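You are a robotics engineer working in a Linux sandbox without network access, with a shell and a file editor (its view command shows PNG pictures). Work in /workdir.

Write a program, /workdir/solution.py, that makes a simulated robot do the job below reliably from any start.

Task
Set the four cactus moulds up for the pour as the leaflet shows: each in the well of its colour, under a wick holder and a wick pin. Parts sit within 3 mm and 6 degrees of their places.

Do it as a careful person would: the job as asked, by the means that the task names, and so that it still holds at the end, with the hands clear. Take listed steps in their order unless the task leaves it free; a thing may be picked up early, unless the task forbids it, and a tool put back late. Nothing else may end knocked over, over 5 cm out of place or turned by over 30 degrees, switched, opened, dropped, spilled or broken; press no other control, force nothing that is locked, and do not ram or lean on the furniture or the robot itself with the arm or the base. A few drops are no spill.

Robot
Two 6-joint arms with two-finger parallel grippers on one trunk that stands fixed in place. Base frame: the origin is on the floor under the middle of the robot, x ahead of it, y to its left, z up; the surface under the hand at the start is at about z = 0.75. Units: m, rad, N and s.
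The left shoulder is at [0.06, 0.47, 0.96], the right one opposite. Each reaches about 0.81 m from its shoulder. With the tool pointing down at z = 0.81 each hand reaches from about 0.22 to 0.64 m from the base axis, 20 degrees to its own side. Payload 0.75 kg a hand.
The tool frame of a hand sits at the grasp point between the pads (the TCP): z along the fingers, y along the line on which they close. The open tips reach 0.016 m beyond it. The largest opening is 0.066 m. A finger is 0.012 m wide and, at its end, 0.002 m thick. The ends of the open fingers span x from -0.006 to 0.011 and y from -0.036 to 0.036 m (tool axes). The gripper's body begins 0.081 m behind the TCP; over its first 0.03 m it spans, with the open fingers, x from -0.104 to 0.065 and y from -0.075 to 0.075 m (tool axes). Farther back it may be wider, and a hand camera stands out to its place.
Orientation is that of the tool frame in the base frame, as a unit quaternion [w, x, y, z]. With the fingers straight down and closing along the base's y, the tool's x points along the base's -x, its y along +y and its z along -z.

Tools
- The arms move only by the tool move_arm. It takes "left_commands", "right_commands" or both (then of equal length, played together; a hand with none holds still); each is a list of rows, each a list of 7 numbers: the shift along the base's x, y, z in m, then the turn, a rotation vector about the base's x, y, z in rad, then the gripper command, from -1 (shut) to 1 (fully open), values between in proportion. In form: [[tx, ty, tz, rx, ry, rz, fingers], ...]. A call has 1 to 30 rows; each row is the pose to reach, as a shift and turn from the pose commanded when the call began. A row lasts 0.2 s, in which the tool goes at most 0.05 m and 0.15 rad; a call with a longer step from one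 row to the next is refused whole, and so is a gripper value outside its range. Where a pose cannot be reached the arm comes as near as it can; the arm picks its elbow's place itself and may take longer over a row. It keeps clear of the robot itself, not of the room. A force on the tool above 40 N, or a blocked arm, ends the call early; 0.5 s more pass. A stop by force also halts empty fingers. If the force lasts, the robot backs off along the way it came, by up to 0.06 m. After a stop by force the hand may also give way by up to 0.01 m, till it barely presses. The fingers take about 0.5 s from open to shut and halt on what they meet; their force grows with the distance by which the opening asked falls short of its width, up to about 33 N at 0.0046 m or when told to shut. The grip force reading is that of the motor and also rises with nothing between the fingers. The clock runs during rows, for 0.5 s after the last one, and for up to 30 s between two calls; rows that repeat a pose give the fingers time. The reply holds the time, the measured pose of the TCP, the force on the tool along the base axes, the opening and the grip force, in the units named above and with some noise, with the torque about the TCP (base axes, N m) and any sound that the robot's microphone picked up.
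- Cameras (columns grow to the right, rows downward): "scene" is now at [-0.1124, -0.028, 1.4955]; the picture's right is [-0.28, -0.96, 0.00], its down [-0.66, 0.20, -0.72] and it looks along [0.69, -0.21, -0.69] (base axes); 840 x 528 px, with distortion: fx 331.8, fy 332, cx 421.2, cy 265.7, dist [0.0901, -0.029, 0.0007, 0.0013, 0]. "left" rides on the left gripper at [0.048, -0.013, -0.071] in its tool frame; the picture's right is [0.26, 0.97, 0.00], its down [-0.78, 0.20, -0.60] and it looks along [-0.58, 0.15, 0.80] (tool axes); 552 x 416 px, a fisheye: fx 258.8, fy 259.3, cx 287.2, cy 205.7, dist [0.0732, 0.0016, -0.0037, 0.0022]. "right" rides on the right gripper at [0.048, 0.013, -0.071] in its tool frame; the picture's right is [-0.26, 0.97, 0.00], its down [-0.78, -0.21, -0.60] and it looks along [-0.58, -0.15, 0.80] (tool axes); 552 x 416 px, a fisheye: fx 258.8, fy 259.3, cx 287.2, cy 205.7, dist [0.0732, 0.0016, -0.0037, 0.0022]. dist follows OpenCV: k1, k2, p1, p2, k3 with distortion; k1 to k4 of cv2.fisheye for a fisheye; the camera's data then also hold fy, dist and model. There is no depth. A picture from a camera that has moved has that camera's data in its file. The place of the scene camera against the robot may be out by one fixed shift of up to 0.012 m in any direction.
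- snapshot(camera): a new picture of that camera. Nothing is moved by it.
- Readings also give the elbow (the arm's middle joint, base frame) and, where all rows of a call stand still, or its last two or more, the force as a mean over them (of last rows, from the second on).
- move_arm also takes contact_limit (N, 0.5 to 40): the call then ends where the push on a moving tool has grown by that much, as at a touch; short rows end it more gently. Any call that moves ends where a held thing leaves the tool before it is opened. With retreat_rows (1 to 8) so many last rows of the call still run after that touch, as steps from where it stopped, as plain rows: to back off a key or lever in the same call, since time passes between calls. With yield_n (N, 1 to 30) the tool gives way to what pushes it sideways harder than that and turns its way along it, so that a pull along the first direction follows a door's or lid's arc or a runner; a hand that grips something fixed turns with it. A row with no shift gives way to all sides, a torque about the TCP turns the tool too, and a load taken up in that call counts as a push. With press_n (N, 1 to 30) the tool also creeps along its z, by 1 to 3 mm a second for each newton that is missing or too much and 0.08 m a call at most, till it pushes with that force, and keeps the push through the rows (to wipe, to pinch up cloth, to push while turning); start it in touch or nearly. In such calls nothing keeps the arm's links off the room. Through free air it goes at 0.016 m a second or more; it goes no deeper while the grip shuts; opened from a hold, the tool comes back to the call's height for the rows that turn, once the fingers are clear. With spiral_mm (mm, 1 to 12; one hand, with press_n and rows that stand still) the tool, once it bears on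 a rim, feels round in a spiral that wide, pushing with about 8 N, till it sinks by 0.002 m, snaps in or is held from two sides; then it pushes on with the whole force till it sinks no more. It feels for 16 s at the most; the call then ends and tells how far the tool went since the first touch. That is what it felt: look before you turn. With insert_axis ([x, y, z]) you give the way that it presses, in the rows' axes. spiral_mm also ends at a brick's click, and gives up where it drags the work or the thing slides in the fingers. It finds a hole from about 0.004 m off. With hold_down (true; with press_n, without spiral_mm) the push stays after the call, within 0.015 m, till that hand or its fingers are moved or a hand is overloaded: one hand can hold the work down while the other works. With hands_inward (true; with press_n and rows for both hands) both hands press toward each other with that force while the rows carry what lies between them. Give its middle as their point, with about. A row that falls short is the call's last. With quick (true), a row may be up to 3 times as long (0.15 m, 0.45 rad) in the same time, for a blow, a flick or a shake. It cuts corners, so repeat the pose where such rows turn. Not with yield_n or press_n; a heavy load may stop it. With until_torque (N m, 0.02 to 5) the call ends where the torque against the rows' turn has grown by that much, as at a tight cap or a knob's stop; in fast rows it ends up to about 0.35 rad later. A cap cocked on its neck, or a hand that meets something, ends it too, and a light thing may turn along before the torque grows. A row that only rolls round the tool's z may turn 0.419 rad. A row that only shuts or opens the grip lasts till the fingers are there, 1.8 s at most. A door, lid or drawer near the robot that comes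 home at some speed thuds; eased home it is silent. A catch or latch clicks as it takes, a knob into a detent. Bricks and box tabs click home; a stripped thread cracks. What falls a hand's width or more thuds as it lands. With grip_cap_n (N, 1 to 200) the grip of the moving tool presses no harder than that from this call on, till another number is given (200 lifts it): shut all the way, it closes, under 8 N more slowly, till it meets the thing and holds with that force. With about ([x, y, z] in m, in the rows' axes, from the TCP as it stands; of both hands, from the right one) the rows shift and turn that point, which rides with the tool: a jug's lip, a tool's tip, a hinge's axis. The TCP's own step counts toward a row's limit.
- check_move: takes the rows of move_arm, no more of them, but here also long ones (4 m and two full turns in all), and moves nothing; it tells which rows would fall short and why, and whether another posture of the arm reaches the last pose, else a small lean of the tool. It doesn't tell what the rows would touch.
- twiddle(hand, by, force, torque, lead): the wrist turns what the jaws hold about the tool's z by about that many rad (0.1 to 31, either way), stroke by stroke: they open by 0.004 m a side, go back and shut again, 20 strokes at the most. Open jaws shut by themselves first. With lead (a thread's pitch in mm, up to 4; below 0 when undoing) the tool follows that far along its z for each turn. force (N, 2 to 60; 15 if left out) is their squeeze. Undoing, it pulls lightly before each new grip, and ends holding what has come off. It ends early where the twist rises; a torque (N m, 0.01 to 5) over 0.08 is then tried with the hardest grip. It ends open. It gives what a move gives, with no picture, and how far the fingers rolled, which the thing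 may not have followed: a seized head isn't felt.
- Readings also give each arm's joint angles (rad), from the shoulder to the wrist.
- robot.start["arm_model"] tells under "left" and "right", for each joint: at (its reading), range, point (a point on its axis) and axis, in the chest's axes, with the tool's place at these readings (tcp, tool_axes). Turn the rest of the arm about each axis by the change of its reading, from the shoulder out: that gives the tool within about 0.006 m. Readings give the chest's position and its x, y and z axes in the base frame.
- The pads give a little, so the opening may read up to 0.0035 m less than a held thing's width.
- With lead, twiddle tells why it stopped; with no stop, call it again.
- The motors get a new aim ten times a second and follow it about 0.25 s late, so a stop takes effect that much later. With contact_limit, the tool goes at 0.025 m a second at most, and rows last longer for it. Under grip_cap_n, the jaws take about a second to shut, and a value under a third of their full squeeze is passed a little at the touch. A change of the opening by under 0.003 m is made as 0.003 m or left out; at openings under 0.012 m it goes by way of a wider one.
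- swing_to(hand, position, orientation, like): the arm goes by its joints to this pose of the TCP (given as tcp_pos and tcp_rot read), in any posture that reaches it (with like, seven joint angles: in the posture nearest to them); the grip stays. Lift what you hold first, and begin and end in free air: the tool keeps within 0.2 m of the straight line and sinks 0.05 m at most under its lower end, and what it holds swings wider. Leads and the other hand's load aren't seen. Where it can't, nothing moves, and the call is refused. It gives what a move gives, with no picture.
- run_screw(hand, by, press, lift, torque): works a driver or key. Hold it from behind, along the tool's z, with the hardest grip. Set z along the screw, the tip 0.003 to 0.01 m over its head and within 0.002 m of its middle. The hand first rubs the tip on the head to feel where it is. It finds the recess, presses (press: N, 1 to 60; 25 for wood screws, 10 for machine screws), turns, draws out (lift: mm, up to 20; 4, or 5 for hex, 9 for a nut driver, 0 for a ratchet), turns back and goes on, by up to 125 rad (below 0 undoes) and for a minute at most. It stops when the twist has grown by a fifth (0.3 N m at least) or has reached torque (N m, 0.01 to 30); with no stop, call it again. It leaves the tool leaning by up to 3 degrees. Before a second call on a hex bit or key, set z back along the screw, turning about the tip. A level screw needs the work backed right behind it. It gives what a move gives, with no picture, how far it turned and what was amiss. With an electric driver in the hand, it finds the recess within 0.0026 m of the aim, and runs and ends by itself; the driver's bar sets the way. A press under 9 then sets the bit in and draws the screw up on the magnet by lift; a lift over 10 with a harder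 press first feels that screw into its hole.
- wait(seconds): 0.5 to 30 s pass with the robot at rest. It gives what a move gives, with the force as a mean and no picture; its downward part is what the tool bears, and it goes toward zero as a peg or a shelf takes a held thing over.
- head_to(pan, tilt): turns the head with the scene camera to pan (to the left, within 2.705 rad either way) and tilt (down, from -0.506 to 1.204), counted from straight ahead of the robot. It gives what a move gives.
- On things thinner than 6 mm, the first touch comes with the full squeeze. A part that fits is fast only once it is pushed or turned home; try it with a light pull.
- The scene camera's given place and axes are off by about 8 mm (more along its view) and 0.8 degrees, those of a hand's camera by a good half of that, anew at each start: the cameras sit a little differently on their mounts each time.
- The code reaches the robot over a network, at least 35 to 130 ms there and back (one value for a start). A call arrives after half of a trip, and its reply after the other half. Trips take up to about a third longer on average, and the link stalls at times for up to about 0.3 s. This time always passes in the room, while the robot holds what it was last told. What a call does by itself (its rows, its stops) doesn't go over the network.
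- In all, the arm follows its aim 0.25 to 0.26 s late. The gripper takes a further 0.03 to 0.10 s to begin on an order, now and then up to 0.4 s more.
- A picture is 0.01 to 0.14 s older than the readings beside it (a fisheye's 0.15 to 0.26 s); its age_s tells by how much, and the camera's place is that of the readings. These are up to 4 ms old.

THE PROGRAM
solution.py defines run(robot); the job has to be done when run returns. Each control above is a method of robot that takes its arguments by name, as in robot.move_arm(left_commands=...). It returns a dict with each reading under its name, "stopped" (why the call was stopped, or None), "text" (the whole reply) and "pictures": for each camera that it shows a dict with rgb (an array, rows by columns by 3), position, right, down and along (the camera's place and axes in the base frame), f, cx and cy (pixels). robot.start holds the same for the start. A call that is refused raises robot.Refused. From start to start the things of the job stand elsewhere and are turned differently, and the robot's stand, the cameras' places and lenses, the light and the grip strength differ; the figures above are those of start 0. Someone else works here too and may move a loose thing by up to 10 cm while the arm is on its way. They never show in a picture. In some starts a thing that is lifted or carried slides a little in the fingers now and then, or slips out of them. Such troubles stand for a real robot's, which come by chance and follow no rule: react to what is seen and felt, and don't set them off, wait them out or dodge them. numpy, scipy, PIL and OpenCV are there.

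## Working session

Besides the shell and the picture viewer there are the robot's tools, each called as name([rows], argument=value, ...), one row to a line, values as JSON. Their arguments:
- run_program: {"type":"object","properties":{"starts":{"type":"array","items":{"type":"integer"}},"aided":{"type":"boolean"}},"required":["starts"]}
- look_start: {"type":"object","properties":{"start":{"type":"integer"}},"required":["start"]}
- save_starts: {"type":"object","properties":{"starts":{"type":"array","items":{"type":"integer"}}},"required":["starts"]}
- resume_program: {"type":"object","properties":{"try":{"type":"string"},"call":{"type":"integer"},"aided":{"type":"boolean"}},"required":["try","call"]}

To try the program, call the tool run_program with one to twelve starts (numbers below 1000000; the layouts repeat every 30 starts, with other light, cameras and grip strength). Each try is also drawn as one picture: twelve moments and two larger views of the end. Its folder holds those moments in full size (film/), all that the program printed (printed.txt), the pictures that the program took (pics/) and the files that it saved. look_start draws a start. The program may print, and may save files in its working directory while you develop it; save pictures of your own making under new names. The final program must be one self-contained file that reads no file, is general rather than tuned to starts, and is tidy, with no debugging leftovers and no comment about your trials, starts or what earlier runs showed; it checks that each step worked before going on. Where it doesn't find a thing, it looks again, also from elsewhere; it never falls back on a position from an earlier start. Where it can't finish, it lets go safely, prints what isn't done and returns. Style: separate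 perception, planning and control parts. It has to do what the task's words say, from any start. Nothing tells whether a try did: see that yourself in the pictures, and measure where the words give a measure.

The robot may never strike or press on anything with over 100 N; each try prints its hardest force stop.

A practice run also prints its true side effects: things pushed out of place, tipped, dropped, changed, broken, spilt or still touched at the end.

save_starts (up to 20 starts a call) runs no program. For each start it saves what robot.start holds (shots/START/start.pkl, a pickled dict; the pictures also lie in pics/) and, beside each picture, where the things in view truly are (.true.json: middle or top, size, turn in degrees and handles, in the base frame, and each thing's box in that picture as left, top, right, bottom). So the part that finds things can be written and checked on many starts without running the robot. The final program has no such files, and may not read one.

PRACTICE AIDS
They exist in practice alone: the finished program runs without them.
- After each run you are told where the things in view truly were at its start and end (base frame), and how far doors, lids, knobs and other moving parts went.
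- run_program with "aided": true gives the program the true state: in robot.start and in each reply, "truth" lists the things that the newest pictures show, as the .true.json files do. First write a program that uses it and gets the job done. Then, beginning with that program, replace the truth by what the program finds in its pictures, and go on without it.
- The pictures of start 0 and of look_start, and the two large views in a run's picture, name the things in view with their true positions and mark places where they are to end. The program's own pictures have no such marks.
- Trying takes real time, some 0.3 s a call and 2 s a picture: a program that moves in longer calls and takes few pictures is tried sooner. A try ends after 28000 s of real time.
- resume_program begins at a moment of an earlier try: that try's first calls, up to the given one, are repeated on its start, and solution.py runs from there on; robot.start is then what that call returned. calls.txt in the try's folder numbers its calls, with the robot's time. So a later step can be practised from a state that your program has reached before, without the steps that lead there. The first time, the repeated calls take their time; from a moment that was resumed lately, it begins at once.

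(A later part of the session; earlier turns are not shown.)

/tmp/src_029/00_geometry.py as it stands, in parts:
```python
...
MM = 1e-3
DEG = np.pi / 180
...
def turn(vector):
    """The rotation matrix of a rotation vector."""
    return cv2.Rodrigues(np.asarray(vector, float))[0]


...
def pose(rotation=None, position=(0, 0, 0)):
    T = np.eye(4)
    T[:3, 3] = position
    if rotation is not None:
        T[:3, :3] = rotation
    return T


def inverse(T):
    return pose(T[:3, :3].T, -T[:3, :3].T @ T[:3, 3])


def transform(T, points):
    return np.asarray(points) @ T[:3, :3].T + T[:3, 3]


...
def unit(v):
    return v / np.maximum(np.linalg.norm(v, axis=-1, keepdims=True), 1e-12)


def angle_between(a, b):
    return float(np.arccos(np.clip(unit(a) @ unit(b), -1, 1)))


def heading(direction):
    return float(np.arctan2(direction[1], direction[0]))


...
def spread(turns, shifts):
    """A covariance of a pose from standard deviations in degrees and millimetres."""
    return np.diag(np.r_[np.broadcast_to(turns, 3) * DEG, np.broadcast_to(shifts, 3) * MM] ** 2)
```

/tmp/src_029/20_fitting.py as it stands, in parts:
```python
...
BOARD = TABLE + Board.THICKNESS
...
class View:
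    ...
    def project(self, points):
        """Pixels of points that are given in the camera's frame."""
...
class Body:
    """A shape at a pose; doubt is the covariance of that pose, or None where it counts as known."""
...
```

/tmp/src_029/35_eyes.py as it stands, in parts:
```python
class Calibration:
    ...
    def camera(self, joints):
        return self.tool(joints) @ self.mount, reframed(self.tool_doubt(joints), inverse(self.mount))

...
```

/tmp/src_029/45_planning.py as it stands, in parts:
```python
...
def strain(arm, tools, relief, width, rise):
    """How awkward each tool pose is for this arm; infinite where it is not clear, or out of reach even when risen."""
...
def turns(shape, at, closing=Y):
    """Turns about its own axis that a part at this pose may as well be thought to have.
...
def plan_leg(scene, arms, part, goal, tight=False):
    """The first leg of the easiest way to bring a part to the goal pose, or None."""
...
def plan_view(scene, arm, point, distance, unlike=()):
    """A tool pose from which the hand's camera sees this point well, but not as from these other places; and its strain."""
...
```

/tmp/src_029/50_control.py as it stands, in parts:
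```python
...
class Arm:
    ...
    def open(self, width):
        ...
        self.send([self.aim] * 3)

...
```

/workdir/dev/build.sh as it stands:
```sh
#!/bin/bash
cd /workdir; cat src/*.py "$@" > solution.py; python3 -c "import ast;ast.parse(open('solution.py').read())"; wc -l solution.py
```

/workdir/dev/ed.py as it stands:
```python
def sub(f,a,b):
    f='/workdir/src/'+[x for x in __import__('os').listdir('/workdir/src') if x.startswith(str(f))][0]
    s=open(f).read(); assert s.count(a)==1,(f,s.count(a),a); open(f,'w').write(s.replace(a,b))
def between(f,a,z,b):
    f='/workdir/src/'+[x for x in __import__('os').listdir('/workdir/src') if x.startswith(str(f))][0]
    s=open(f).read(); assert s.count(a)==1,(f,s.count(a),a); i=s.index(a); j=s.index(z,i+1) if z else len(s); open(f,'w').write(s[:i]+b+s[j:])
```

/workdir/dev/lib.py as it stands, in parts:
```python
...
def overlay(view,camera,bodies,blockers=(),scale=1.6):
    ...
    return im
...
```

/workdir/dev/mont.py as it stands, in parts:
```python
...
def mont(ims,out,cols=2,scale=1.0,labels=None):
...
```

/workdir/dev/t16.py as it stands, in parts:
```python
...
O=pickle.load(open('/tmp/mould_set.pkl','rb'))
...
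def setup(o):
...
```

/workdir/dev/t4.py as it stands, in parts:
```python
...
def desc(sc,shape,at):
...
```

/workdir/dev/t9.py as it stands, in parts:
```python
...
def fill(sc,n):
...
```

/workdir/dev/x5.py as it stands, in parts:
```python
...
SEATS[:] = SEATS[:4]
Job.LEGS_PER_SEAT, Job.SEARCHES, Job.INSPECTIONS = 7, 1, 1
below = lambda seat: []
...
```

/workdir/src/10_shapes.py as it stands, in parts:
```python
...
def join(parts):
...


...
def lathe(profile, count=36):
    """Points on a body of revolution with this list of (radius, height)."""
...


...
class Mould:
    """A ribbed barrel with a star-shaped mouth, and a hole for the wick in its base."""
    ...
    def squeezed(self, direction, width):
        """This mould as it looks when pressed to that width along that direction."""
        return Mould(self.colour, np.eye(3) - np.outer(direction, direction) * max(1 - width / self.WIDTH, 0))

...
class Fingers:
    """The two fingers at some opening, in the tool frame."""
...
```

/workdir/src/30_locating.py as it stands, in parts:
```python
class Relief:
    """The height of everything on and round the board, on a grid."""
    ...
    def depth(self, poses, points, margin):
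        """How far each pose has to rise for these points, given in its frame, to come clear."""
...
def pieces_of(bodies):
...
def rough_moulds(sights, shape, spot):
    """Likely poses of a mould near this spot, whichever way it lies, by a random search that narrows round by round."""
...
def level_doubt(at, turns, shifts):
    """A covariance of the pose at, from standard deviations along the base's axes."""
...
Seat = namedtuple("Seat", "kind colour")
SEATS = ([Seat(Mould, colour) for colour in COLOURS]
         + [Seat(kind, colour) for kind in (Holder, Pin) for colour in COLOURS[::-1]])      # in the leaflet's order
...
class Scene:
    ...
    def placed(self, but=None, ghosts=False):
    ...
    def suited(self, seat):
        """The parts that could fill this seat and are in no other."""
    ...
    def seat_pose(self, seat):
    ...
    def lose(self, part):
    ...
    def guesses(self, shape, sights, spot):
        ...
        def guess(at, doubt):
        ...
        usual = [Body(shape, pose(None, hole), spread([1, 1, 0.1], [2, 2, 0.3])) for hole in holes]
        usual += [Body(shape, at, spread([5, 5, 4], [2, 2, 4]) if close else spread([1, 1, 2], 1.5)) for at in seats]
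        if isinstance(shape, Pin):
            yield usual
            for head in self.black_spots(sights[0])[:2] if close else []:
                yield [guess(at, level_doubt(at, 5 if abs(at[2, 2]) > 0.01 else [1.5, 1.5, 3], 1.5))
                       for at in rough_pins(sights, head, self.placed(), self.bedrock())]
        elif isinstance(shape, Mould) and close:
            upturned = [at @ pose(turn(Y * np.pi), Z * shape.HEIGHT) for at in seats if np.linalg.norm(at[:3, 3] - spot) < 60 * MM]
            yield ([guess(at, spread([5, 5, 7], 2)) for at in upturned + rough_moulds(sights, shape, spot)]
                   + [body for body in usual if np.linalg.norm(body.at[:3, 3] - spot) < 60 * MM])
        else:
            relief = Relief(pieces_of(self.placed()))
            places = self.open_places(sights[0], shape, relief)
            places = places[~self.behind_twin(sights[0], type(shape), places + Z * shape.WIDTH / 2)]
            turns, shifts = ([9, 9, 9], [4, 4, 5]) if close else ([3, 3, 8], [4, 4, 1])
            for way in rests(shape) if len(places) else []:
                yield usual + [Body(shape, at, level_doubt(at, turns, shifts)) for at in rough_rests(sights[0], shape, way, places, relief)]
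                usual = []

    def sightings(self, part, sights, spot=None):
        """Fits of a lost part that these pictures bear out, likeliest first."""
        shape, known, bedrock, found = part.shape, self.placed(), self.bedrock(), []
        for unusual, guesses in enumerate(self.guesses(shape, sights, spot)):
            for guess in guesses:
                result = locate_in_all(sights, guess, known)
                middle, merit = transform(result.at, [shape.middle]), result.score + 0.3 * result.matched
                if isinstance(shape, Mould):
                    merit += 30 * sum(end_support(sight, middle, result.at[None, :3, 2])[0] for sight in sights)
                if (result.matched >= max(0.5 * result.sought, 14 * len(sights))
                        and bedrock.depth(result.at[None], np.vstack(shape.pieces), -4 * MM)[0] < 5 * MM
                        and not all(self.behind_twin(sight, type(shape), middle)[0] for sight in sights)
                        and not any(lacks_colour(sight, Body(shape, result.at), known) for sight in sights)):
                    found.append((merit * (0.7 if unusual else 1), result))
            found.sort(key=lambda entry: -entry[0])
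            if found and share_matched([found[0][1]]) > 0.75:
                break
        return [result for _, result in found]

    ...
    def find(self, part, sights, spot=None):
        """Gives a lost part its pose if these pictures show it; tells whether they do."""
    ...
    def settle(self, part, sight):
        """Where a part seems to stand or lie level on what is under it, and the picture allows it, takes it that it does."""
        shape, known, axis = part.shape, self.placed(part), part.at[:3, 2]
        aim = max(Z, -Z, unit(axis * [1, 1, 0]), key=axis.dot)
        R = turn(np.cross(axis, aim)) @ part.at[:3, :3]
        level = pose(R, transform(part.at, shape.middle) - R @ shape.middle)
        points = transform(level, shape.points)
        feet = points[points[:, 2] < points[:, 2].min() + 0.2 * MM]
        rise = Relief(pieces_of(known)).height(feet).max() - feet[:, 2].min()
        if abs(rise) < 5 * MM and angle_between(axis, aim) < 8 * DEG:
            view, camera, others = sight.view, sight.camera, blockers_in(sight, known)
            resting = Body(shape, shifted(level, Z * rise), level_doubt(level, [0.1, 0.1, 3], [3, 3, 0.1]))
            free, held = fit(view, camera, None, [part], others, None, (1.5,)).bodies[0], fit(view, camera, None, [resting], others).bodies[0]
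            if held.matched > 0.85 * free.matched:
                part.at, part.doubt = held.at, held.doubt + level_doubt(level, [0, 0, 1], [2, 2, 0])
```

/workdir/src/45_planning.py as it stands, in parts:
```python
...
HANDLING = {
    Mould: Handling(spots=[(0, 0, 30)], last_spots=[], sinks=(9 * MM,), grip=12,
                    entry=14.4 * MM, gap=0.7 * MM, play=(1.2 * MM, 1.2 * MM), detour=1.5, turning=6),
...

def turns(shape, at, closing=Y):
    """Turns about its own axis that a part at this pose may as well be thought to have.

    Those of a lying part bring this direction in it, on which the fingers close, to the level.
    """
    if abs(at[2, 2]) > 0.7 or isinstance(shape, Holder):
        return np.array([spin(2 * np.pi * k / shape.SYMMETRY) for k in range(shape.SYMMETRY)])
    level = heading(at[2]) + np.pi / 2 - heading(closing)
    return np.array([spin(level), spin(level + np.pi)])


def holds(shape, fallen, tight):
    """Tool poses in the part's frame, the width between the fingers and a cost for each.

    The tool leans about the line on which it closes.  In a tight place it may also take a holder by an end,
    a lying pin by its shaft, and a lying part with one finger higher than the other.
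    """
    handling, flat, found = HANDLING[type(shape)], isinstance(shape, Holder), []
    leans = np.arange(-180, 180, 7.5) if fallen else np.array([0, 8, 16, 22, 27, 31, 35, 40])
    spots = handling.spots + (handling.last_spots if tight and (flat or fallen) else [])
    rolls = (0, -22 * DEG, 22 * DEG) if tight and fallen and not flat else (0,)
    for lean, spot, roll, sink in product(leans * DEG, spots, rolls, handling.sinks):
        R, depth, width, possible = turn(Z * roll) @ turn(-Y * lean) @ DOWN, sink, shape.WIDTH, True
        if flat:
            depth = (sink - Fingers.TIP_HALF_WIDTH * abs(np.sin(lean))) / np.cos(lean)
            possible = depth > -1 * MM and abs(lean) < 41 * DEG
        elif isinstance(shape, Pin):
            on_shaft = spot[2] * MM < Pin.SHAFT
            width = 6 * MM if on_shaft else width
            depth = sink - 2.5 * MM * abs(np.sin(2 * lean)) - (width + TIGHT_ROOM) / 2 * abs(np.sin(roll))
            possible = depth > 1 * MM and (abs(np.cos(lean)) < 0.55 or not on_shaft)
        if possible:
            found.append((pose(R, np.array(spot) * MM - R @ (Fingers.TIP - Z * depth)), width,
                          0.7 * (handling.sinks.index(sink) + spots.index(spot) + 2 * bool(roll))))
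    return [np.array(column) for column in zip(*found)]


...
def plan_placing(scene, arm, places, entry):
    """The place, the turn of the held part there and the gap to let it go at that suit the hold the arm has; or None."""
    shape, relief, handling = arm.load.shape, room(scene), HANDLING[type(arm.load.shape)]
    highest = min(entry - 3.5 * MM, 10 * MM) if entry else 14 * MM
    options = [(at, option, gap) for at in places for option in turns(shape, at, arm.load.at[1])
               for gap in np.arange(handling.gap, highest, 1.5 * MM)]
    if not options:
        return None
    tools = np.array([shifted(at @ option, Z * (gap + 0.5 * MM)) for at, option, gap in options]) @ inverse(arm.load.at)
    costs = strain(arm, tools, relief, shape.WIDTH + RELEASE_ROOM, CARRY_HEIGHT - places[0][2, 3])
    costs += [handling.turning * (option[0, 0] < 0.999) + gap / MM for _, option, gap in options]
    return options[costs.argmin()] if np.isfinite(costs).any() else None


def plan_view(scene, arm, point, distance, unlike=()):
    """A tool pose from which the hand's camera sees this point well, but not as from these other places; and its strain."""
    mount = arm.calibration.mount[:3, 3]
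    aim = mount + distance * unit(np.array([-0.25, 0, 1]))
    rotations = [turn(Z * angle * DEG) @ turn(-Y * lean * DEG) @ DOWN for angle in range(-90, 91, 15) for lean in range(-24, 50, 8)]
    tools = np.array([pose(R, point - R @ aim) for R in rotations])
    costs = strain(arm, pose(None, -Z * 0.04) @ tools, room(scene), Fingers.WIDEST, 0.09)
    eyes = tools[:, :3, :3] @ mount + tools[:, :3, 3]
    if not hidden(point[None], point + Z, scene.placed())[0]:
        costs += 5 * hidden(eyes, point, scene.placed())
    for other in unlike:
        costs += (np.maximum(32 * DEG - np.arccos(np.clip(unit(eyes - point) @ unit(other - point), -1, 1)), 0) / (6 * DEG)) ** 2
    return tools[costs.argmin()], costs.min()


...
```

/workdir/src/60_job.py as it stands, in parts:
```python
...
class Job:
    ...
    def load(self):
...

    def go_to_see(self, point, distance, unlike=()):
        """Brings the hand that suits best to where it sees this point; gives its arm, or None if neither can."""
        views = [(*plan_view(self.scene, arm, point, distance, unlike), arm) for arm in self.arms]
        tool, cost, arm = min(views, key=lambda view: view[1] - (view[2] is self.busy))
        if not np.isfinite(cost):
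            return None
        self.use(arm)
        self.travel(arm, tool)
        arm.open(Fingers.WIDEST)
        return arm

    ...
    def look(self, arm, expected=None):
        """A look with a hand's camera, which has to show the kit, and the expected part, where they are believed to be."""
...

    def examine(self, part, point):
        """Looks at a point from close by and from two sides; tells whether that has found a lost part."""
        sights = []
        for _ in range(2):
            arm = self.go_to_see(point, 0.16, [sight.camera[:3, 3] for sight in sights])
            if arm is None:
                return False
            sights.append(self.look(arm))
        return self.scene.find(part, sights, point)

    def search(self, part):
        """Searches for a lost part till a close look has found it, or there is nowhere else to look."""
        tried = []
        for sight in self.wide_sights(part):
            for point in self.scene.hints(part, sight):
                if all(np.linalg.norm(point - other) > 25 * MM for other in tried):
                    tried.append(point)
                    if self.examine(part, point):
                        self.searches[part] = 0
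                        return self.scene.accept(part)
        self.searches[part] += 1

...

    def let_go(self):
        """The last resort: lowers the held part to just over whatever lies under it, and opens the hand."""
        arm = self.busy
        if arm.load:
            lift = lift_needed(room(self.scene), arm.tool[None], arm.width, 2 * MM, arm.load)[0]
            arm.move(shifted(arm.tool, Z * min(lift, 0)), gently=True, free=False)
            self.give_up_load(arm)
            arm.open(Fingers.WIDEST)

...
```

```bash
cd /workdir; export OMP_NUM_THREADS=1; cat > dev/t17.py <<'E'
exec(open('/workdir/dev/t16.py').read().split('\nif __name__')[0])
res={**pickle.load(open('/tmp/res0.pkl','rb')),**pickle.load(open('/tmp/res1.pkl','rb'))}
last=None
for i in sorted(res):
    o=O[i]
    if o['tilt']<5: continue
    k=(o['run'],o['part'],tuple(np.round(o['true']*100))); m=transform(res[i],Mould.middle); ST=o['state']['bodies'][1][0]
    if k!=last: print(); print(o['run'][-3:],NAMES[o['part']],f1(transform(inverse(ST),m)*1e3),end=': ')
    last=k; a=res[i][:3,2]
    print('#%d t%d z%d f%.2f'%(i,angle_between(a,Z)/DEG,heading(a)/DEG,max(abs(a@unit(l['camera'][:3,3]-m)) for l in o['looks'])),end='| ')
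ims=[];lab=[]
for i in map(int,sys.argv[1:]):
    sc,part,sights=setup(O[i])
    for at in [res[i]]+rough_moulds(sights,part.shape,O[i]['point'])[:3]:
      for S in sights:
        b=Body(part.shape,at); im=overlay(S.view,S.camera,[b],sc.placed(),1.5); T=inverse(S.camera)@at
        c=np.clip((S.view.project(transform(T,Mould.middle))*1.5).astype(int),110,np.array(im.shape[1::-1])-110)
        ims.append(im[c[1]-110:c[1]+110,c[0]-110:c[0]+110]); lab.append('%d t%d'%(i,angle_between(at[:3,2],Z)/DEG))
if ims: mont(ims,'/workdir/v/a.png',8,1,lab)
E
python3 dev/t17.py 98
```

```text
t41 Mpi [-1.6 121.5 32.6]: #3 t10 z123 f0.94| 
279 Mbl [-2.0 41.5 37.0]: #13 t29 z-39 f0.50| 
301 Mpu [-89.3 95.2 25.0]: #14 t89 z-178 f0.51| 
301 Mbl [-113.0 62.4 22.8]: #15 t90 z-154 f0.32| #16 t90 z26 f0.16| 
301 Mbl [-0.8 39.4 26.9]: #17 t177 z-155 f0.86| #22 t177 z136 f0.88| #23 t177 z-155 f0.85| #24 t177 z-147 f0.86| 
301 Mpi [55.3 450.6 14.4]: #29 t90 z163 f0.34| 
303 Mpu [-215.0 65.1 18.0]: #30 t87 z-93 f0.01| 
303 Mpu [-216.3 65.3 16.2]: #37 t88 z-90 f0.10| #38 t89 z-90 f0.07| #39 t87 z89 f0.09| #40 t88 z-90 f0.10| #41 t88 z-90 f0.10| 
303 Mpi [74.6 10.2 37.1]: #43 t90 z87 f0.37| #44 t90 z88 f0.61| #45 t91 z89 f0.36| #46 t90 z88 f0.21| #47 t90 z88 f0.24| #48 t90 z88 f0.21| 
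304 Mpu [-92.5 127.9 24.8]: #57 t91 z-152 f0.34| 
304 Mpu [-139.9 7.5 24.7]: #58 t90 z-89 f0.26| #59 t90 z-89 f0.27| #60 t90 z-89 f0.27| #61 t90 z-89 f0.27| #62 t90 z-89 f0.27| 
304 Mye [2.1 36.7 38.0]: #63 t35 z122 f0.97| #64 t35 z122 f0.98| #65 t35 z122 f0.96| #66 t35 z122 f0.96| #67 t35 z122 f0.98| #68 t35 z122 f0.97| #69 t35 z122 f0.98| #70 t35 z122 f0.98| #71 t35 z122 f0.98| #72 t35 z122 f0.98| #73 t35 z121 f0.98| 
304 Mye [2.1 36.9 37.5]: #74 t35 z122 f0.98| 
304 Mbl [0.1 -40.5 35.2]: #82 t22 z102 f0.98| #83 t22 z102 f0.99| #84 t22 z102 f0.98| #85 t22 z102 f0.99| #86 t22 z102 f0.99| 
310 Mpu [1.0 121.4 36.6]: #87 t75 z117 f0.48| #88 t75 z117 f0.43| #89 t74 z118 f0.42| #90 t75 z117 f0.66| #91 t75 z117 f0.69| 
310 Mpu [1.9 117.0 37.7]: #98 t94 z-67 f0.59| #99 t75 z116 f0.57| #100 t75 z118 f0.64| #101 t75 z117 f0.57| #102 t76 z116 f0.53| 
310 Mye [-22.6 74.3 52.5]: #103 t48 z-144 f0.95| #104 t47 z-143 f0.96| #105 t48 z-144 f0.92| #106 t48 z-144 f0.56| #107 t48 z-144 f0.90| 
330 Mye [-117.9 22.8 25.0]: #109 t91 z-124 f0.34| 
330 Mye [-107.3 73.6 24.3]: #110 t90 z-119 f0.27| 
330 Mye [-142.3 169.9 20.7]: #111 t179 z136 f0.92| 
330 Mbl [-60.4 218.6 24.8]: #113 t91 z102 f0.34| 
331 Mpu [-110.8 -3.0 24.4]: #116 t91 z126 f0.35| #118 t91 z125 f0.35| #120 t91 z126 f0.35| #122 t91 z125 f0.36| #124 t91 z125 f0.34| 
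331 Mbl [-97.3 86.7 24.6]: #126 t91 z179 f0.31| 
332 Mye [-0.2 43.1 37.8]: #129 t36 z-86 f0.62| #130 t35 z-86 f0.62| #131 t35 z-86 f0.80| #132 t35 z-86 f0.79| #133 t35 z-85 f0.85| 
333 Mpu [-29.9 4.9 49.3]: #136 t20 z-54 f0.89| 
333 Mye [-80.2 30.2 24.7]: #137 t91 z-168 f0.24| #138 t91 z-168 f0.24| 
333 Mye [-140.1 -23.4 25.6]: #139 t91 z89 f0.22| 
334 Mpu [0.7 -38.6 37.2]: #142 t71 z39 f0.30| #146 t70 z39 f0.32| #149 t71 z39 f0.30| #151 t71 z39 f0.32| #152 t70 z40 f0.41| 
334 Mbl [-101.4 148.5 25.1]: #159 t91 z-173 f0.27| 
```

View /workdir/v/a.png

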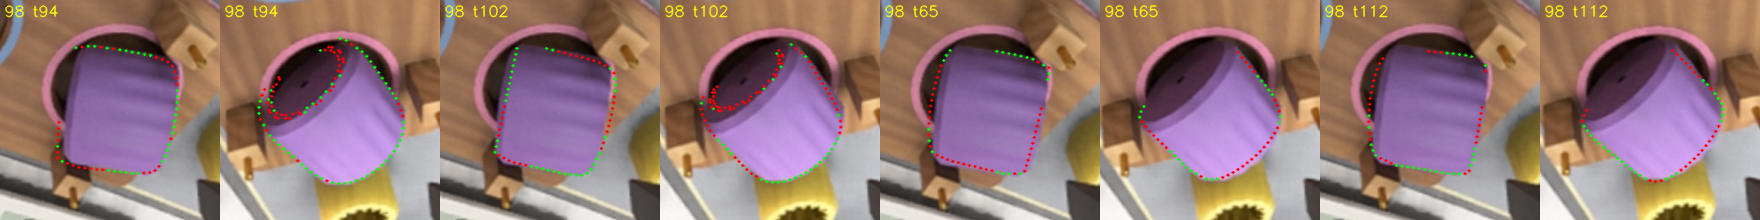

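```bash
cd /workdir; export OMP_NUM_THREADS=1; python3 - <<'E'
exec(open('dev/ed.py').read())
between('30','''            upturned = [at @ pose''','''        else:
            relief = Relief(pieces_of(self.placed()))''','''            poses = [at for at in seats if np.linalg.norm(at[:3, 3] - spot) < 60 * MM] + rough_moulds(sights, shape, spot)
            yield [guess(at @ end, spread([5, 5, 7], 2.5)) for at in poses for end in (np.eye(4), pose(turn(Y * np.pi), 2 * shape.middle))]
''')
sub('45','''def plan_view(scene, arm, point, distance, unlike=()):
    """A tool pose from which the hand's camera sees this point well, but not as from these other places; and its strain."""''','''def plan_view(scene, arm, point, distance, unlike=(), axis=None):
    """A tool pose from which the hand's camera sees this point well, and its strain.

    The view is to differ from those from the places unlike, and to run along the axis, if one is given.
    """''')
sub('45','''    return tools[costs.argmin()], costs.min()
''','''    if axis is not None:
        along = unit(eyes - point) @ axis
        costs += (np.maximum(0.7 - np.abs(along), 0) / 0.1) ** 2 - 2 * along
    return tools[costs.argmin()], costs.min()
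''')
sub('60','''    def go_to_see(self, point, distance, unlike=()):''','''    def go_to_see(self, point, distance, unlike=(), axis=None):''')
sub('60','''plan_view(self.scene, arm, point, distance, unlike), arm)''','''plan_view(self.scene, arm, point, distance, unlike, axis), arm)''')
between('60','''    def examine(self, part, point):''','''    def search(self, part):''','''    def examine(self, part, point):
        """Looks at a point from close by and from two sides; tells whether that has found a lost part.

        A mould that has shown neither its mouth nor its base plainly gets a third look, along its axis.
        """
        def and_one_more(sights, axis=None):
            arm = self.go_to_see(point, 0.16, [sight.camera[:3, 3] for sight in sights], axis)
            return sights + [self.look(arm)] if arm else sights

        sights = and_one_more(and_one_more([]))
        if len(sights) > 1 and self.scene.find(part, sights, point) and isinstance(part.shape, Mould):
            point, axis = transform(part.at, part.shape.middle), part.at[:3, 2]
            if all(abs(unit(sight.camera[:3, 3] - point) @ axis) < 0.4 for sight in sights):
                self.scene.lose(part)
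                self.scene.find(part, and_one_more(sights, axis), point)
        return part not in self.scene.lost

''')
E
python3 dev/t16.py 0 > /tmp/a0 & python3 dev/t16.py 1 >/tmp/a1; wait; cat /tmp/a0 /tmp/a1
cat > dev/t18.py <<'E'
# is there a plan for the moulds as they were found?
exec(open('/workdir/dev/t16.py').read().split('\nif __name__')[0])
class R: pass
def job_of(o):
    r=R(); r.start=pickle.load(open('/workdir/shots/0/start.pkl','rb')); j=Job(r); sc,part,sights=setup(o); j.scene=sc; return j,sc,part
if __name__=='__main__':
  res={**pickle.load(open('/tmp/res0.pkl','rb')),**pickle.load(open('/tmp/res1.pkl','rb'))}
  for i in (3,13,14,15,17,29,37,43,57,58,63,82,87,99,103,109,111,113,116,126,129,136,137,139,142,159):
    j,sc,part=job_of(O[i]); part.at=res[i]; sc.lost=[p for p in sc.lost if p is not part]; t=time.time()
    leg=plan_leg(sc,j.arms,part,sc.seat_pose(Seat(Mould,part.shape.colour)))
    print(i,desc(sc,part.shape,part.at),'NONE' if leg is None else '%s lean %d open %d stop %s'%(leg.arm.side,np.arccos(-(part.at@leg.grasp)[2,2])/DEG,leg.opening*1e3,leg.stop is not None and desc(sc,part.shape,leg.stop)),'%.0fs'%(time.time()-t))
E
python3 dev/t18.py
```

```text
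#18 e5 t101/180 m66/128 f0.59 es-0.50| #26 e4 t97/180 m67/129 f0.63 es-0.49| #76 e3 t1/0 m237/268 f0.92 es0.69| #78 e4 t1/0 m238/268 f0.92 es0.69| #80 e3 t1/0 m240/268 f0.92 es0.69| #98 e0 t76/75 m114/131 f0.46 es-0.17| #144 e166 t118/70 m69/131 f0.22 es-0.05| 
 68 [ 0.35  0.91  2.21  0.12  0.84  1.78  0.65  0.88  0.94 -0.04  0.63  0.7 ] 55s
#19 e2 t94/180 m66/124 f0.50 es-0.45| #21 e2 t93/180 m71/125 f0.51 es-0.51| #25 e3 t95/180 m67/124 f0.51 es-0.51| #27 e2 t95/180 m65/129 f0.53 es-0.42| #77 e4 t1/0 m238/268 f0.92 es0.69| #81 e4 t1/0 m237/268 f0.92 es0.69| #123 e272 t88/90 m67/133 f0.50 es-0.19| #143 e158 t57/70 m72/132 f0.19 es-0.03| 
 69 [ 0.41  0.92  2.    0.1   0.92  2.29  0.54  0.88  0.94 -0.33  0.69  0.7 ] 60s
3 [-1.4 121.5 32.4]t10 z124 right lean 17 open 66 stop False 0s
13 [-2.0 41.5 37.0]t30 z-38 right lean 17 open 66 stop False 0s
14 [-89.3 95.2 25.0]t89 z-178 right lean 44 open 66 stop [-140.1 -86.1 20.0]t0 z-29 1s
15 [-113.9 62.4 25.2]t92 z-153 right lean 10 open 66 stop [-139.9 -86.2 25.5]t89 z90 1s
17 [-0.8 39.4 26.9]t177 z-158 NONE 0s
29 [55.3 450.6 14.4]t90 z164 left lean 8 open 66 stop [-76.3 298.3 24.7]t89 z-89 2s
37 [-216.3 65.4 16.2]t89 z-90 NONE 0s
43 [74.6 10.2 37.1]t90 z88 NONE 0s
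57 [-92.4 127.9 24.8]t91 z-151 right lean 9 open 66 stop [-108.2 42.0 25.4]t89 z120 1s
58 [-139.9 7.5 24.7]t90 z-88 right lean 30 open 66 stop [-140.1 -22.0 20.1]t0 z-43 1s
63 [2.1 36.7 38.0]t35 z123 right lean 29 open 66 stop False 0s
82 [0.1 -40.5 35.0]t22 z103 NONE 0s
87 [0.9 121.3 36.6]t75 z117 NONE 0s
99 [-0.1 121.2 37.6]t75 z116 NONE 0s
103 [-22.6 74.3 52.5]t48 z-143 right lean 25 open 66 stop False 0s
109 [-118.0 22.9 25.1]t91 z-124 left lean 13 open 66 stop [-140.4 137.5 25.7]t90 z0 1s
111 [-142.3 169.9 20.7]t178 z130 NONE 3s
113 [-60.4 218.6 24.7]t91 z102 left lean 8 open 66 stop [-44.5 234.5 25.7]t90 z-119 1s
116 [-110.8 -3.0 24.4]t91 z126 right lean 31 open 66 stop [-107.8 -86.1 20.0]t0 z-14 1s
126 [-97.6 86.5 25.3]t91 z179 right lean 46 open 66 stop False 1s
129 [-0.2 43.1 37.9]t36 z-86 right lean 24 open 66 stop False 0s
136 [-29.9 4.9 49.3]t20 z-53 right lean 22 open 66 stop False 0s
137 [-80.2 30.2 24.7]t91 z-167 right lean 5 open 66 stop [-140.0 -54.4 25.2]t89 z90 1s
139 [-140.1 -23.4 25.9]t91 z89 right lean 39 open 66 stop False 1s
142 [0.6 -38.5 37.2]t71 z40 right lean 11 open 66 stop [-140.2 -22.3 20.0]t0 z-66 1s
159 [-101.4 148.5 25.1]t91 z-173 right lean 39 open 66 stop False 1s
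```

```bash
cd /workdir; export OMP_NUM_THREADS=1; python3 - <<'E'
exec(open('dev/ed.py').read())
sub('30','''            poses = [at for at in seats if np.linalg.norm(at[:3, 3] - spot) < 60 * MM] + rough_moulds(sights, shape, spot)
            yield [guess(at @ end, spread([5, 5, 7], 2.5)) for at in poses for end in (np.eye(4), pose(turn(Y * np.pi), 2 * shape.middle))]
''','''            ends = np.eye(4), pose(turn(Y * np.pi), 2 * shape.middle)
            yield [guess(at @ end, spread([5, 5, 7], 2.5)) for at in seats + rough_moulds(sights, shape, spot) for end in ends]
''')
sub('30','''        for unusual, guesses in enumerate(''','''        least = 0.62 if isinstance(shape, Mould) and spot is not None else 0.5
        for unusual, guesses in enumerate(''')
sub('30','max(0.5 * result.sought, 14 * len(sights))','max(least * result.sought, 14 * len(sights))')
E
cat > dev/t19.py <<'E'
# how often has a mould that is tilted in a well a plan?
exec(open('/workdir/dev/t9.py').read().split('\nif __name__')[0])
def inwell(s,rng,tilt,z):
    j,sc=setup(s,'M'); n=rng.integers(4); fill(sc,n); seat=SEATS[n]; goal=sc.seat_pose(seat); part=sc.suited(seat)[0]
    well=sc.seat_pose(SEATS[rng.integers(n,4)])[:3,3]
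    posts=[Body(type('S',(),dict(pieces=sc.stand.shape.pieces[1:]))(),sc.stand.at)]; rel=Relief(pieces_of(posts))
    while True:
        h=rng.uniform(-np.pi,np.pi); R=turn(Z*h)@turn(Y*tilt*DEG); m=np.array([*well[:2],BOARD+z*1e-3]); at=pose(R,m-R@Mould.middle)
        if rel.depth(at[None],lathe([(25e-3,z) for z in np.linspace(.004,.036,8)]),-2e-3)[0]<0: break
    part.at=at; return j,sc,part,goal,h
if __name__=='__main__':
  if len(sys.argv)>2: exec(open(sys.argv[2]).read())
  for tilt,z in eval(sys.argv[1]):
    rng=np.random.default_rng(1); bad=[]; t=time.time(); N=30
    for k in range(N):
        s=(3,1,6,4,2)[k%5]; j,sc,part,goal,h=inwell(s,rng,tilt,z)
        if plan_leg(sc,j.arms,part,goal) is None: bad.append('%d:%d/%d'%(s,transform(inverse(sc.stand.at)@part.at,Mould.middle)[1]*1e3,h/DEG))
    print(tilt,'no plan %d of %d'%(len(bad),N),' '.join(bad[:14]),'%.1fs each'%((time.time()-t)/N))
E
(python3 dev/t19.py "[(10,32.5),(22,35),(35,38),(55,38),(73,37),(107,37),(145,38),(180,28)]"; python3 dev/t9.py M 2 20) & (python3 dev/t9.py M 1 50;  python3 dev/t9.py M 0 50); wait
```

```text
M 1 no plan 2 of 50 1:-17,95,47/-141 2:-5,133,47/-83 1.3s each
M 0 no plan 0 of 50  0.1s each
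10 no plan 0 of 30  0.1s each
22 no plan 0 of 30  0.1s each
35 no plan 0 of 30  0.2s each
55 no plan 5 of 30 2:39/-106 3:40/90 6:40/99 6:40/103 4:120/108 1.0s each
73 no plan 13 of 30 1:120/-61 6:120/-70 4:-40/-131 2:40/-106 3:40/90 2:120/-122 6:40/99 1:40/126 6:40/-86 3:120/-126 1:120/115 6:40/103 4:120/108 0.7s each
107 no plan 13 of 30 1:120/-61 6:120/-70 4:-40/-131 2:39/-106 3:40/90 2:119/-122 6:40/99 1:39/126 6:40/-86 3:120/-126 1:120/115 6:40/103 4:120/108 0.7s each
145 no plan 30 of 30 3:40/162 1:-120/161 6:-39/-27 4:120/-32 2:120/-170 3:120/13 1:120/-61 6:119/-70 4:-39/-131 2:40/-106 3:40/90 1:-40/-5 6:120/166 4:40/14 0.1s each
180 no plan 30 of 30 3:40/162 1:-120/161 6:-40/-27 4:120/-32 2:120/-170 3:120/13 1:120/-61 6:120/-70 4:-40/-131 2:40/-106 3:40/90 1:-40/-5 6:120/166 4:40/14 0.1s each
M 2 no plan 5 of 20 3:9,-66,41/169 2:-81,-91,20/111 3:6,239,20/-48 4:18,199,20/81 2:-81,122,20/-134 1.8s each
```

```bash
cd /workdir; export OMP_NUM_THREADS=1; python3 - <<'E'
exec(open('dev/ed.py').read())
sub('45','spots=[(0, 0, 30)], last_spots=[], sinks=(9 * MM,), grip=12,','spots=[(0, 0, 30)], last_spots=[(0, 0, 20), (0, 0, 9)], sinks=(9 * MM,), grip=12,')
sub('45','''    The tool leans about the line on which it closes.  In a tight place it may also take a holder by an end,
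    a lying pin by its shaft, and a lying part with one finger higher than the other.
''','''    The tool leans about the line on which it closes.  In a tight place it may also take a part off its usual spot,
    a lying part with one finger higher than the other, and a lying mould between its mouth and its base.
''')
sub('45','''    return [np.array(column) for column in zip(*found)]
''','''    if isinstance(shape, Mould) and tight and fallen:
        for lean, side in product(leans * DEG, (1, -1)):
            R = turn(Z * lean) @ np.array([side * Y, side * Z, X]).T
            found.append((pose(R, shape.middle - R @ (Fingers.TIP + Z * 8 * MM)), shape.HEIGHT, 2))
    return [np.array(column) for column in zip(*found)]
''')
sub('45','''def turns(shape, at, closing=Y):
    """Turns about its own axis that a part at this pose may as well be thought to have.

    Those of a lying part bring this direction in it, on which the fingers close, to the level.
    """''','''def turns(shape, at, across=Y):
    """Turns about its own axis that a part at this pose may as well be thought to have.

    Those of a lying part bring this direction in it, which runs across the hand, to the level.
    """''')
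sub('45','heading(closing)','heading(across)')
sub('45','''    options = [(at, option, gap) for at in places for option in turns(shape, at, arm.load.at[1])
''','''    across = arm.load.at[0 if abs(arm.load.at[1, 2]) > 0.7 else 1]
    options = [(at, option, gap) for at in places for option in turns(shape, at, across)
''')
sub('10','''        return Mould(self.colour, np.eye(3) - np.outer(direction, direction) * max(1 - width / self.WIDTH, 0))''',
'''        whole = self.HEIGHT if abs(direction[2]) > 0.7 else self.WIDTH
        return Mould(self.colour, np.eye(3) - np.outer(direction, direction) * max(1 - width / whole, 0))''')
E
(python3 dev/t19.py "[(55,38),(73,37),(107,37),(145,38)]") & (python3 dev/t19.py "[(180,28)]"; python3 dev/t9.py M 2 20; python3 dev/t9.py M 1 30); wait
```

```text
180 no plan 0 of 30  7.4s each
M 2 no plan 1 of 20 2:-81,-91,20/111 3.8s each
M 1 no plan 0 of 30  3.3s each
55 no plan 2 of 30 3:40/90 4:120/108 2.8s each
73 no plan 0 of 30  4.1s each
107 no plan 0 of 30  4.4s each
145 no plan 0 of 30  7.7s each
```

```bash
cd /workdir; export OMP_NUM_THREADS=1; python3 - <<'E'
exec(open('dev/ed.py').read())
sub('30','''level_doubt(level, [0.1, 0.1, 3], [3, 3, 0.1]))''','''level_doubt(level, [0.1, 0.1, 0.1], [3, 3, 0.1]) + spread([0, 0, 5], 0) + level_doubt(level, [0, 0, 3], 0))''')
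sub('30','''level_doubt(level, [0.1, 0.1, 0.1], [3, 3, 0.1]) + spread([0, 0, 5], 0) + level_doubt(level, [0, 0, 3], 0))''','''level_doubt(level, [0.1, 0.1, 3], [3, 3, 0.1]) + spread([0, 0, 4], 0))''')
sub('60','''    def let_go(self):''','''    def let_go(self):''')
E
sed -i 's/Job.LEGS_PER_SEAT, Job.SEARCHES, Job.INSPECTIONS = 7, 1, 1/Job.LEGS_PER_SEAT, Job.SEARCHES, Job.INSPECTIONS = 10, 1, 1/' dev/x5.py; head -5 dev/x4.py; dev/build.sh dev/x5.py dev/hook.py
```

```text
# ---- experiment: moulds thrown down so that they tip
SEATS[:] = SEATS[:4]
_place = Job.place
2388 solution.py
```

run_program(starts=[330,331,334,337], aided=true)

```text
start 330: the program ran to its end; ended at 583 s after 336 calls; force stops 0; side effects: none; picture: runs/030_start330/film.png
truly, at the start (base frame, m): pink cactus mould middle [0.415, 0.235, 0.779], turned -90.0 degrees; three-hole wick holder middle [0.415, -0.28, 0.773], turned -90.0 degrees; wick pin middle [0.285, -0.24, 0.792], turned -90.0 degrees; blue cactus mould middle [0.315, 0.235, 0.779], turned -90.0 degrees; three-hole wick holder middle [0.415, -0.32, 0.773], turned -90.0 degrees; wick pin middle [0.285, -0.29, 0.792], turned -90.0 degrees; yellow cactus mould middle [0.415, 0.147, 0.779], turned -90.0 degrees; three-hole wick holder middle [0.415, -0.36, 0.773], turned -90.0 degrees; wick pin middle [0.285, -0.34, 0.792], turned -90.0 degrees; purple cactus mould middle [0.315, 0.147, 0.779], turned -90.0 degrees; three-hole wick holder middle [0.415, -0.4, 0.773], turned -90.0 degrees; wick pin middle [0.285, -0.39, 0.792], turned -90.0 degrees; mould stand middle [0.415, -0.07, 0.789], turned -90.0 degrees; cactus mould board middle [0.355, -0.07, 0.778], turned -90.0 degrees; kitchen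 scale tare button middle [0.539, 0.02, 0.769], slid to -0.0 (shut 0.0, open 0.002); seven-cup succulent mould middle [0.561, -0.113, 0.836], turned -80.0 degrees
truly, at the end (base frame, m): pink cactus mould middle [0.415, 0.049, 0.787], turned -90.0 degrees; three-hole wick holder middle [0.415, -0.28, 0.773], turned -90.0 degrees; wick pin middle [0.285, -0.24, 0.792], turned -90.0 degrees; blue cactus mould middle [0.415, -0.03, 0.787], turned 158.0 degrees; three-hole wick holder middle [0.415, -0.32, 0.773], turned -90.0 degrees; wick pin middle [0.285, -0.29, 0.792], turned -90.0 degrees; yellow cactus mould middle [0.416, -0.11, 0.787], turned -90.0 degrees; three-hole wick holder middle [0.415, -0.36, 0.773], turned -90.0 degrees; wick pin middle [0.285, -0.34, 0.792], turned -90.0 degrees; purple cactus mould middle [0.416, -0.19, 0.787], turned -90.0 degrees; three-hole wick holder middle [0.415, -0.4, 0.773], turned -90.0 degrees; wick pin middle [0.285, -0.39, 0.792], turned -90.0 degrees; small flower mould middle [0.534, -0.583, 0.756], turned -65.0 degrees; cactus mould middle [0.537, -0.638, 0.769], turned -90.0 degrees; flat daisy mould middle [0.573, -0.511, 0.755], turned -77.0 degrees; ink pad middle [0.6, 0.495, 0.758], turned -90.0 degrees
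truly, parts that move: kitchen scale tare button slides from 0 (shut) to 2 (open) mm: -0 at the start, -0 to -0 on the way, -0 at the end; tool case lid turns from 0 (shut) to 100 (open) degrees: -0 at the start, -0 to -0 on the way, -0 at the end
51 advance: right arm stopped: DROP
139 advance: right arm stopped: DROP
197 advance: left arm stopped: DROP
275 advance: left arm stopped: DROP
calls 336 cpu 42 mishaps 4

start 331: the program ran to its end; ended at 896 s after 495 calls; force stops 0; side effects: none; picture: runs/030_start331/film.png
truly, at the start (base frame, m): pink cactus mould middle [0.465, 0.235, 0.779], turned -90.0 degrees; three-hole wick holder middle [0.465, -0.28, 0.773], turned -90.0 degrees; wick pin middle [0.335, -0.24, 0.792], turned -90.0 degrees; blue cactus mould middle [0.365, 0.235, 0.779], turned -90.0 degrees; three-hole wick holder middle [0.465, -0.32, 0.773], turned -90.0 degrees; wick pin middle [0.335, -0.29, 0.792], turned -90.0 degrees; yellow cactus mould middle [0.465, 0.147, 0.779], turned -90.0 degrees; three-hole wick holder middle [0.465, -0.36, 0.773], turned -90.0 degrees; wick pin middle [0.335, -0.34, 0.792], turned -90.0 degrees; purple cactus mould middle [0.365, 0.147, 0.779], turned -90.0 degrees; three-hole wick holder middle [0.465, -0.4, 0.773], turned -90.0 degrees; wick pin middle [0.335, -0.39, 0.792], turned -90.0 degrees; cactus mould board middle [0.405, -0.07, 0.778], turned -90.0 degrees; mould stand middle [0.465, -0.07, 0.789], turned -90.0 degrees; kitchen scale tare button middle [0.589, 0.02, 0.769], slid to -0.0 (shut 0.0, open 0.002); seven-cup succulent mould middle [0.611, -0.113, 0.836], turned -80.0 degrees
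truly, at the end (base frame, m): pink cactus mould middle [0.464, 0.05, 0.787], turned -90.0 degrees; three-hole wick holder middle [0.465, -0.28, 0.773], turned -90.0 degrees; wick pin middle [0.335, -0.24, 0.792], turned -90.0 degrees; blue cactus mould middle [0.465, -0.029, 0.787], turned 112.0 degrees; three-hole wick holder middle [0.465, -0.32, 0.773], turned -90.0 degrees; wick pin middle [0.335, -0.29, 0.792], turned -90.0 degrees; yellow cactus mould middle [0.465, -0.11, 0.787], turned -90.0 degrees; three-hole wick holder middle [0.465, -0.36, 0.773], turned -90.0 degrees; wick pin middle [0.335, -0.34, 0.792], turned -90.0 degrees; purple cactus mould middle [0.465, -0.191, 0.787], turned -90.0 degrees; three-hole wick holder middle [0.465, -0.4, 0.773], turned -90.0 degrees; wick pin middle [0.335, -0.39, 0.792], turned -90.0 degrees; small flower mould middle [0.585, -0.583, 0.756], turned -65.0 degrees; cactus mould middle [0.588, -0.638, 0.769], turned -90.0 degrees; flat daisy mould middle [0.623, -0.511, 0.755], turned -77.0 degrees; ink pad middle [0.65, 0.495, 0.758], turned -90.0 degrees
truly, parts that move: kitchen scale tare button slides from 0 (shut) to 2 (open) mm: -0 at the start, -0 to -0 on the way, -0 at the end; tool case lid turns from 0 (shut) to 100 (open) degrees: -0 at the start, -0 to -0 on the way, -0 at the end
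13 advance: a part isn't where it was
85 advance: right arm stopped: DROP
264 advance: right arm stopped: DROP
355 advance: right arm stopped: DROP
435 advance: left arm stopped: DROP
calls 495 cpu 64 mishaps 5

start 334: the program ran to its end; ended at 936 s after 526 calls; force stops 0; side effects: none; picture: runs/030_start334/film.png
truly, at the start (base frame, m): pink cactus mould middle [0.515, 0.085, 0.779], turned -90.0 degrees; three-hole wick holder middle [0.515, -0.43, 0.773], turned -90.0 degrees; wick pin middle [0.385, -0.39, 0.792], turned -90.0 degrees; blue cactus mould middle [0.415, 0.085, 0.779], turned -90.0 degrees; three-hole wick holder middle [0.515, -0.47, 0.773], turned -90.0 degrees; wick pin middle [0.385, -0.44, 0.792], turned -90.0 degrees; yellow cactus mould middle [0.515, -0.003, 0.779], turned -90.0 degrees; three-hole wick holder middle [0.515, -0.51, 0.773], turned -90.0 degrees; wick pin middle [0.385, -0.49, 0.792], turned -90.0 degrees; purple cactus mould middle [0.415, -0.003, 0.779], turned -90.0 degrees; three-hole wick holder middle [0.515, -0.55, 0.773], turned -90.0 degrees; wick pin middle [0.385, -0.54, 0.792], turned -90.0 degrees; cactus mould board middle [0.455, -0.22, 0.778], turned -90.0 degrees; mould stand middle [0.515, -0.22, 0.789], turned -90.0 degrees; seven-cup succulent mould middle [0.661, -0.263, 0.836], turned -80.0 degrees; kitchen scale tare button middle [0.639, -0.13, 0.769], slid to -0.0 (shut 0.0, open 0.002)
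truly, at the end (base frame, m): pink cactus mould middle [0.514, -0.1, 0.787], turned -90.0 degrees; three-hole wick holder middle [0.515, -0.43, 0.773], turned -90.0 degrees; wick pin middle [0.385, -0.39, 0.792], turned -90.0 degrees; blue cactus mould middle [0.514, -0.18, 0.787], turned -91.0 degrees; three-hole wick holder middle [0.515, -0.47, 0.773], turned -90.0 degrees; wick pin middle [0.385, -0.44, 0.792], turned -90.0 degrees; yellow cactus mould middle [0.515, -0.26, 0.787], turned -90.0 degrees; three-hole wick holder middle [0.515, -0.51, 0.773], turned -90.0 degrees; wick pin middle [0.385, -0.49, 0.792], turned -90.0 degrees; purple cactus mould middle [0.514, -0.34, 0.787], turned -158.0 degrees; three-hole wick holder middle [0.515, -0.55, 0.773], turned -90.0 degrees; wick pin middle [0.385, -0.54, 0.792], turned -90.0 degrees; cactus mould board middle [0.455, -0.22, 0.778], turned -90.0 degrees; mould stand middle [0.515, -0.22, 0.789], turned -90.0 degrees
truly, parts that move: kitchen scale tare button slides from 0 (shut) to 2 (open) mm: -0 at the start, -0 to -0 on the way, -0 at the end; tool case lid turns from 0 (shut) to 100 (open) degrees: -0 at the start, -0 to -0 on the way, -0 at the end
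31 advance: right arm stopped: DROP
98 advance: a part isn't where it was
197 advance: a part isn't where it was
267 advance: right arm stopped: DROP
330 advance: right arm stopped: DROP
462 advance: right arm stopped: DROP
calls 526 cpu 71 mishaps 6

start 337: the program ran to its end; ended at 950 s after 504 calls; force stops 0; side effects: none; picture: runs/030_start337/film.png
truly, at the start (base frame, m): pink cactus mould middle [0.415, 0.235, 0.779], turned -90.0 degrees; three-hole wick holder middle [0.415, -0.28, 0.773], turned -90.0 degrees; wick pin middle [0.285, -0.24, 0.792], turned -90.0 degrees; blue cactus mould middle [0.315, 0.235, 0.779], turned -90.0 degrees; three-hole wick holder middle [0.415, -0.32, 0.773], turned -90.0 degrees; wick pin middle [0.285, -0.29, 0.792], turned -90.0 degrees; yellow cactus mould middle [0.415, 0.147, 0.779], turned -90.0 degrees; three-hole wick holder middle [0.415, -0.36, 0.773], turned -90.0 degrees; wick pin middle [0.285, -0.34, 0.792], turned -90.0 degrees; purple cactus mould middle [0.315, 0.147, 0.779], turned -90.0 degrees; three-hole wick holder middle [0.415, -0.4, 0.773], turned -90.0 degrees; wick pin middle [0.285, -0.39, 0.792], turned -90.0 degrees; cactus mould board middle [0.355, -0.07, 0.778], turned -90.0 degrees; mould stand middle [0.415, -0.07, 0.789], turned -90.0 degrees; brown mailer box middle [0.552, 0.35, 0.763], turned -88.0 degrees; ink pad middle [0.6, 0.495, 0.758], turned -90.0 degrees
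truly, at the end (base frame, m): pink cactus mould middle [0.416, 0.048, 0.787], turned -135.0 degrees; three-hole wick holder middle [0.415, -0.28, 0.773], turned -90.0 degrees; wick pin middle [0.285, -0.24, 0.792], turned -90.0 degrees; blue cactus mould middle [0.416, -0.031, 0.787], turned 158.0 degrees; three-hole wick holder middle [0.415, -0.32, 0.773], turned -90.0 degrees; wick pin middle [0.285, -0.29, 0.792], turned -90.0 degrees; yellow cactus mould middle [0.414, -0.109, 0.787], turned 47.0 degrees; three-hole wick holder middle [0.415, -0.36, 0.773], turned -90.0 degrees; wick pin middle [0.285, -0.34, 0.792], turned -90.0 degrees; purple cactus mould middle [0.415, -0.191, 0.787], turned 112.0 degrees; three-hole wick holder middle [0.415, -0.4, 0.773], turned -90.0 degrees; wick pin middle [0.285, -0.39, 0.792], turned -90.0 degrees; small flower mould middle [0.534, -0.583, 0.756], turned -65.0 degrees; cactus mould middle [0.537, -0.638, 0.769], turned -90.0 degrees; flat daisy mould middle [0.573, -0.511, 0.755], turned -77.0 degrees; ink pad middle [0.6, 0.495, 0.758], turned -90.0 degrees
truly, parts that move: kitchen scale tare button slides from 0 (shut) to 2 (open) mm: -0 at the start, -0 to -0 on the way, -0 at the end; heat dial turns from 0 (shut) to 252 (open) degrees: 0 at the start, 0 to 0 on the way, 0 at the end; tool case lid turns from 0 (shut) to 100 (open) degrees: -0 at the start, -0 to -0 on the way, -0 at the end
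51 advance: right arm stopped: DROP
175 advance: right arm stopped: DROP
229 advance: a part isn't where it was
305 advance: left arm stopped: DROP
375 advance: left arm stopped: DROP
438 advance: left arm stopped: stopped in row 7 (left hand): held 
calls 504 cpu 77 mishaps 6
```

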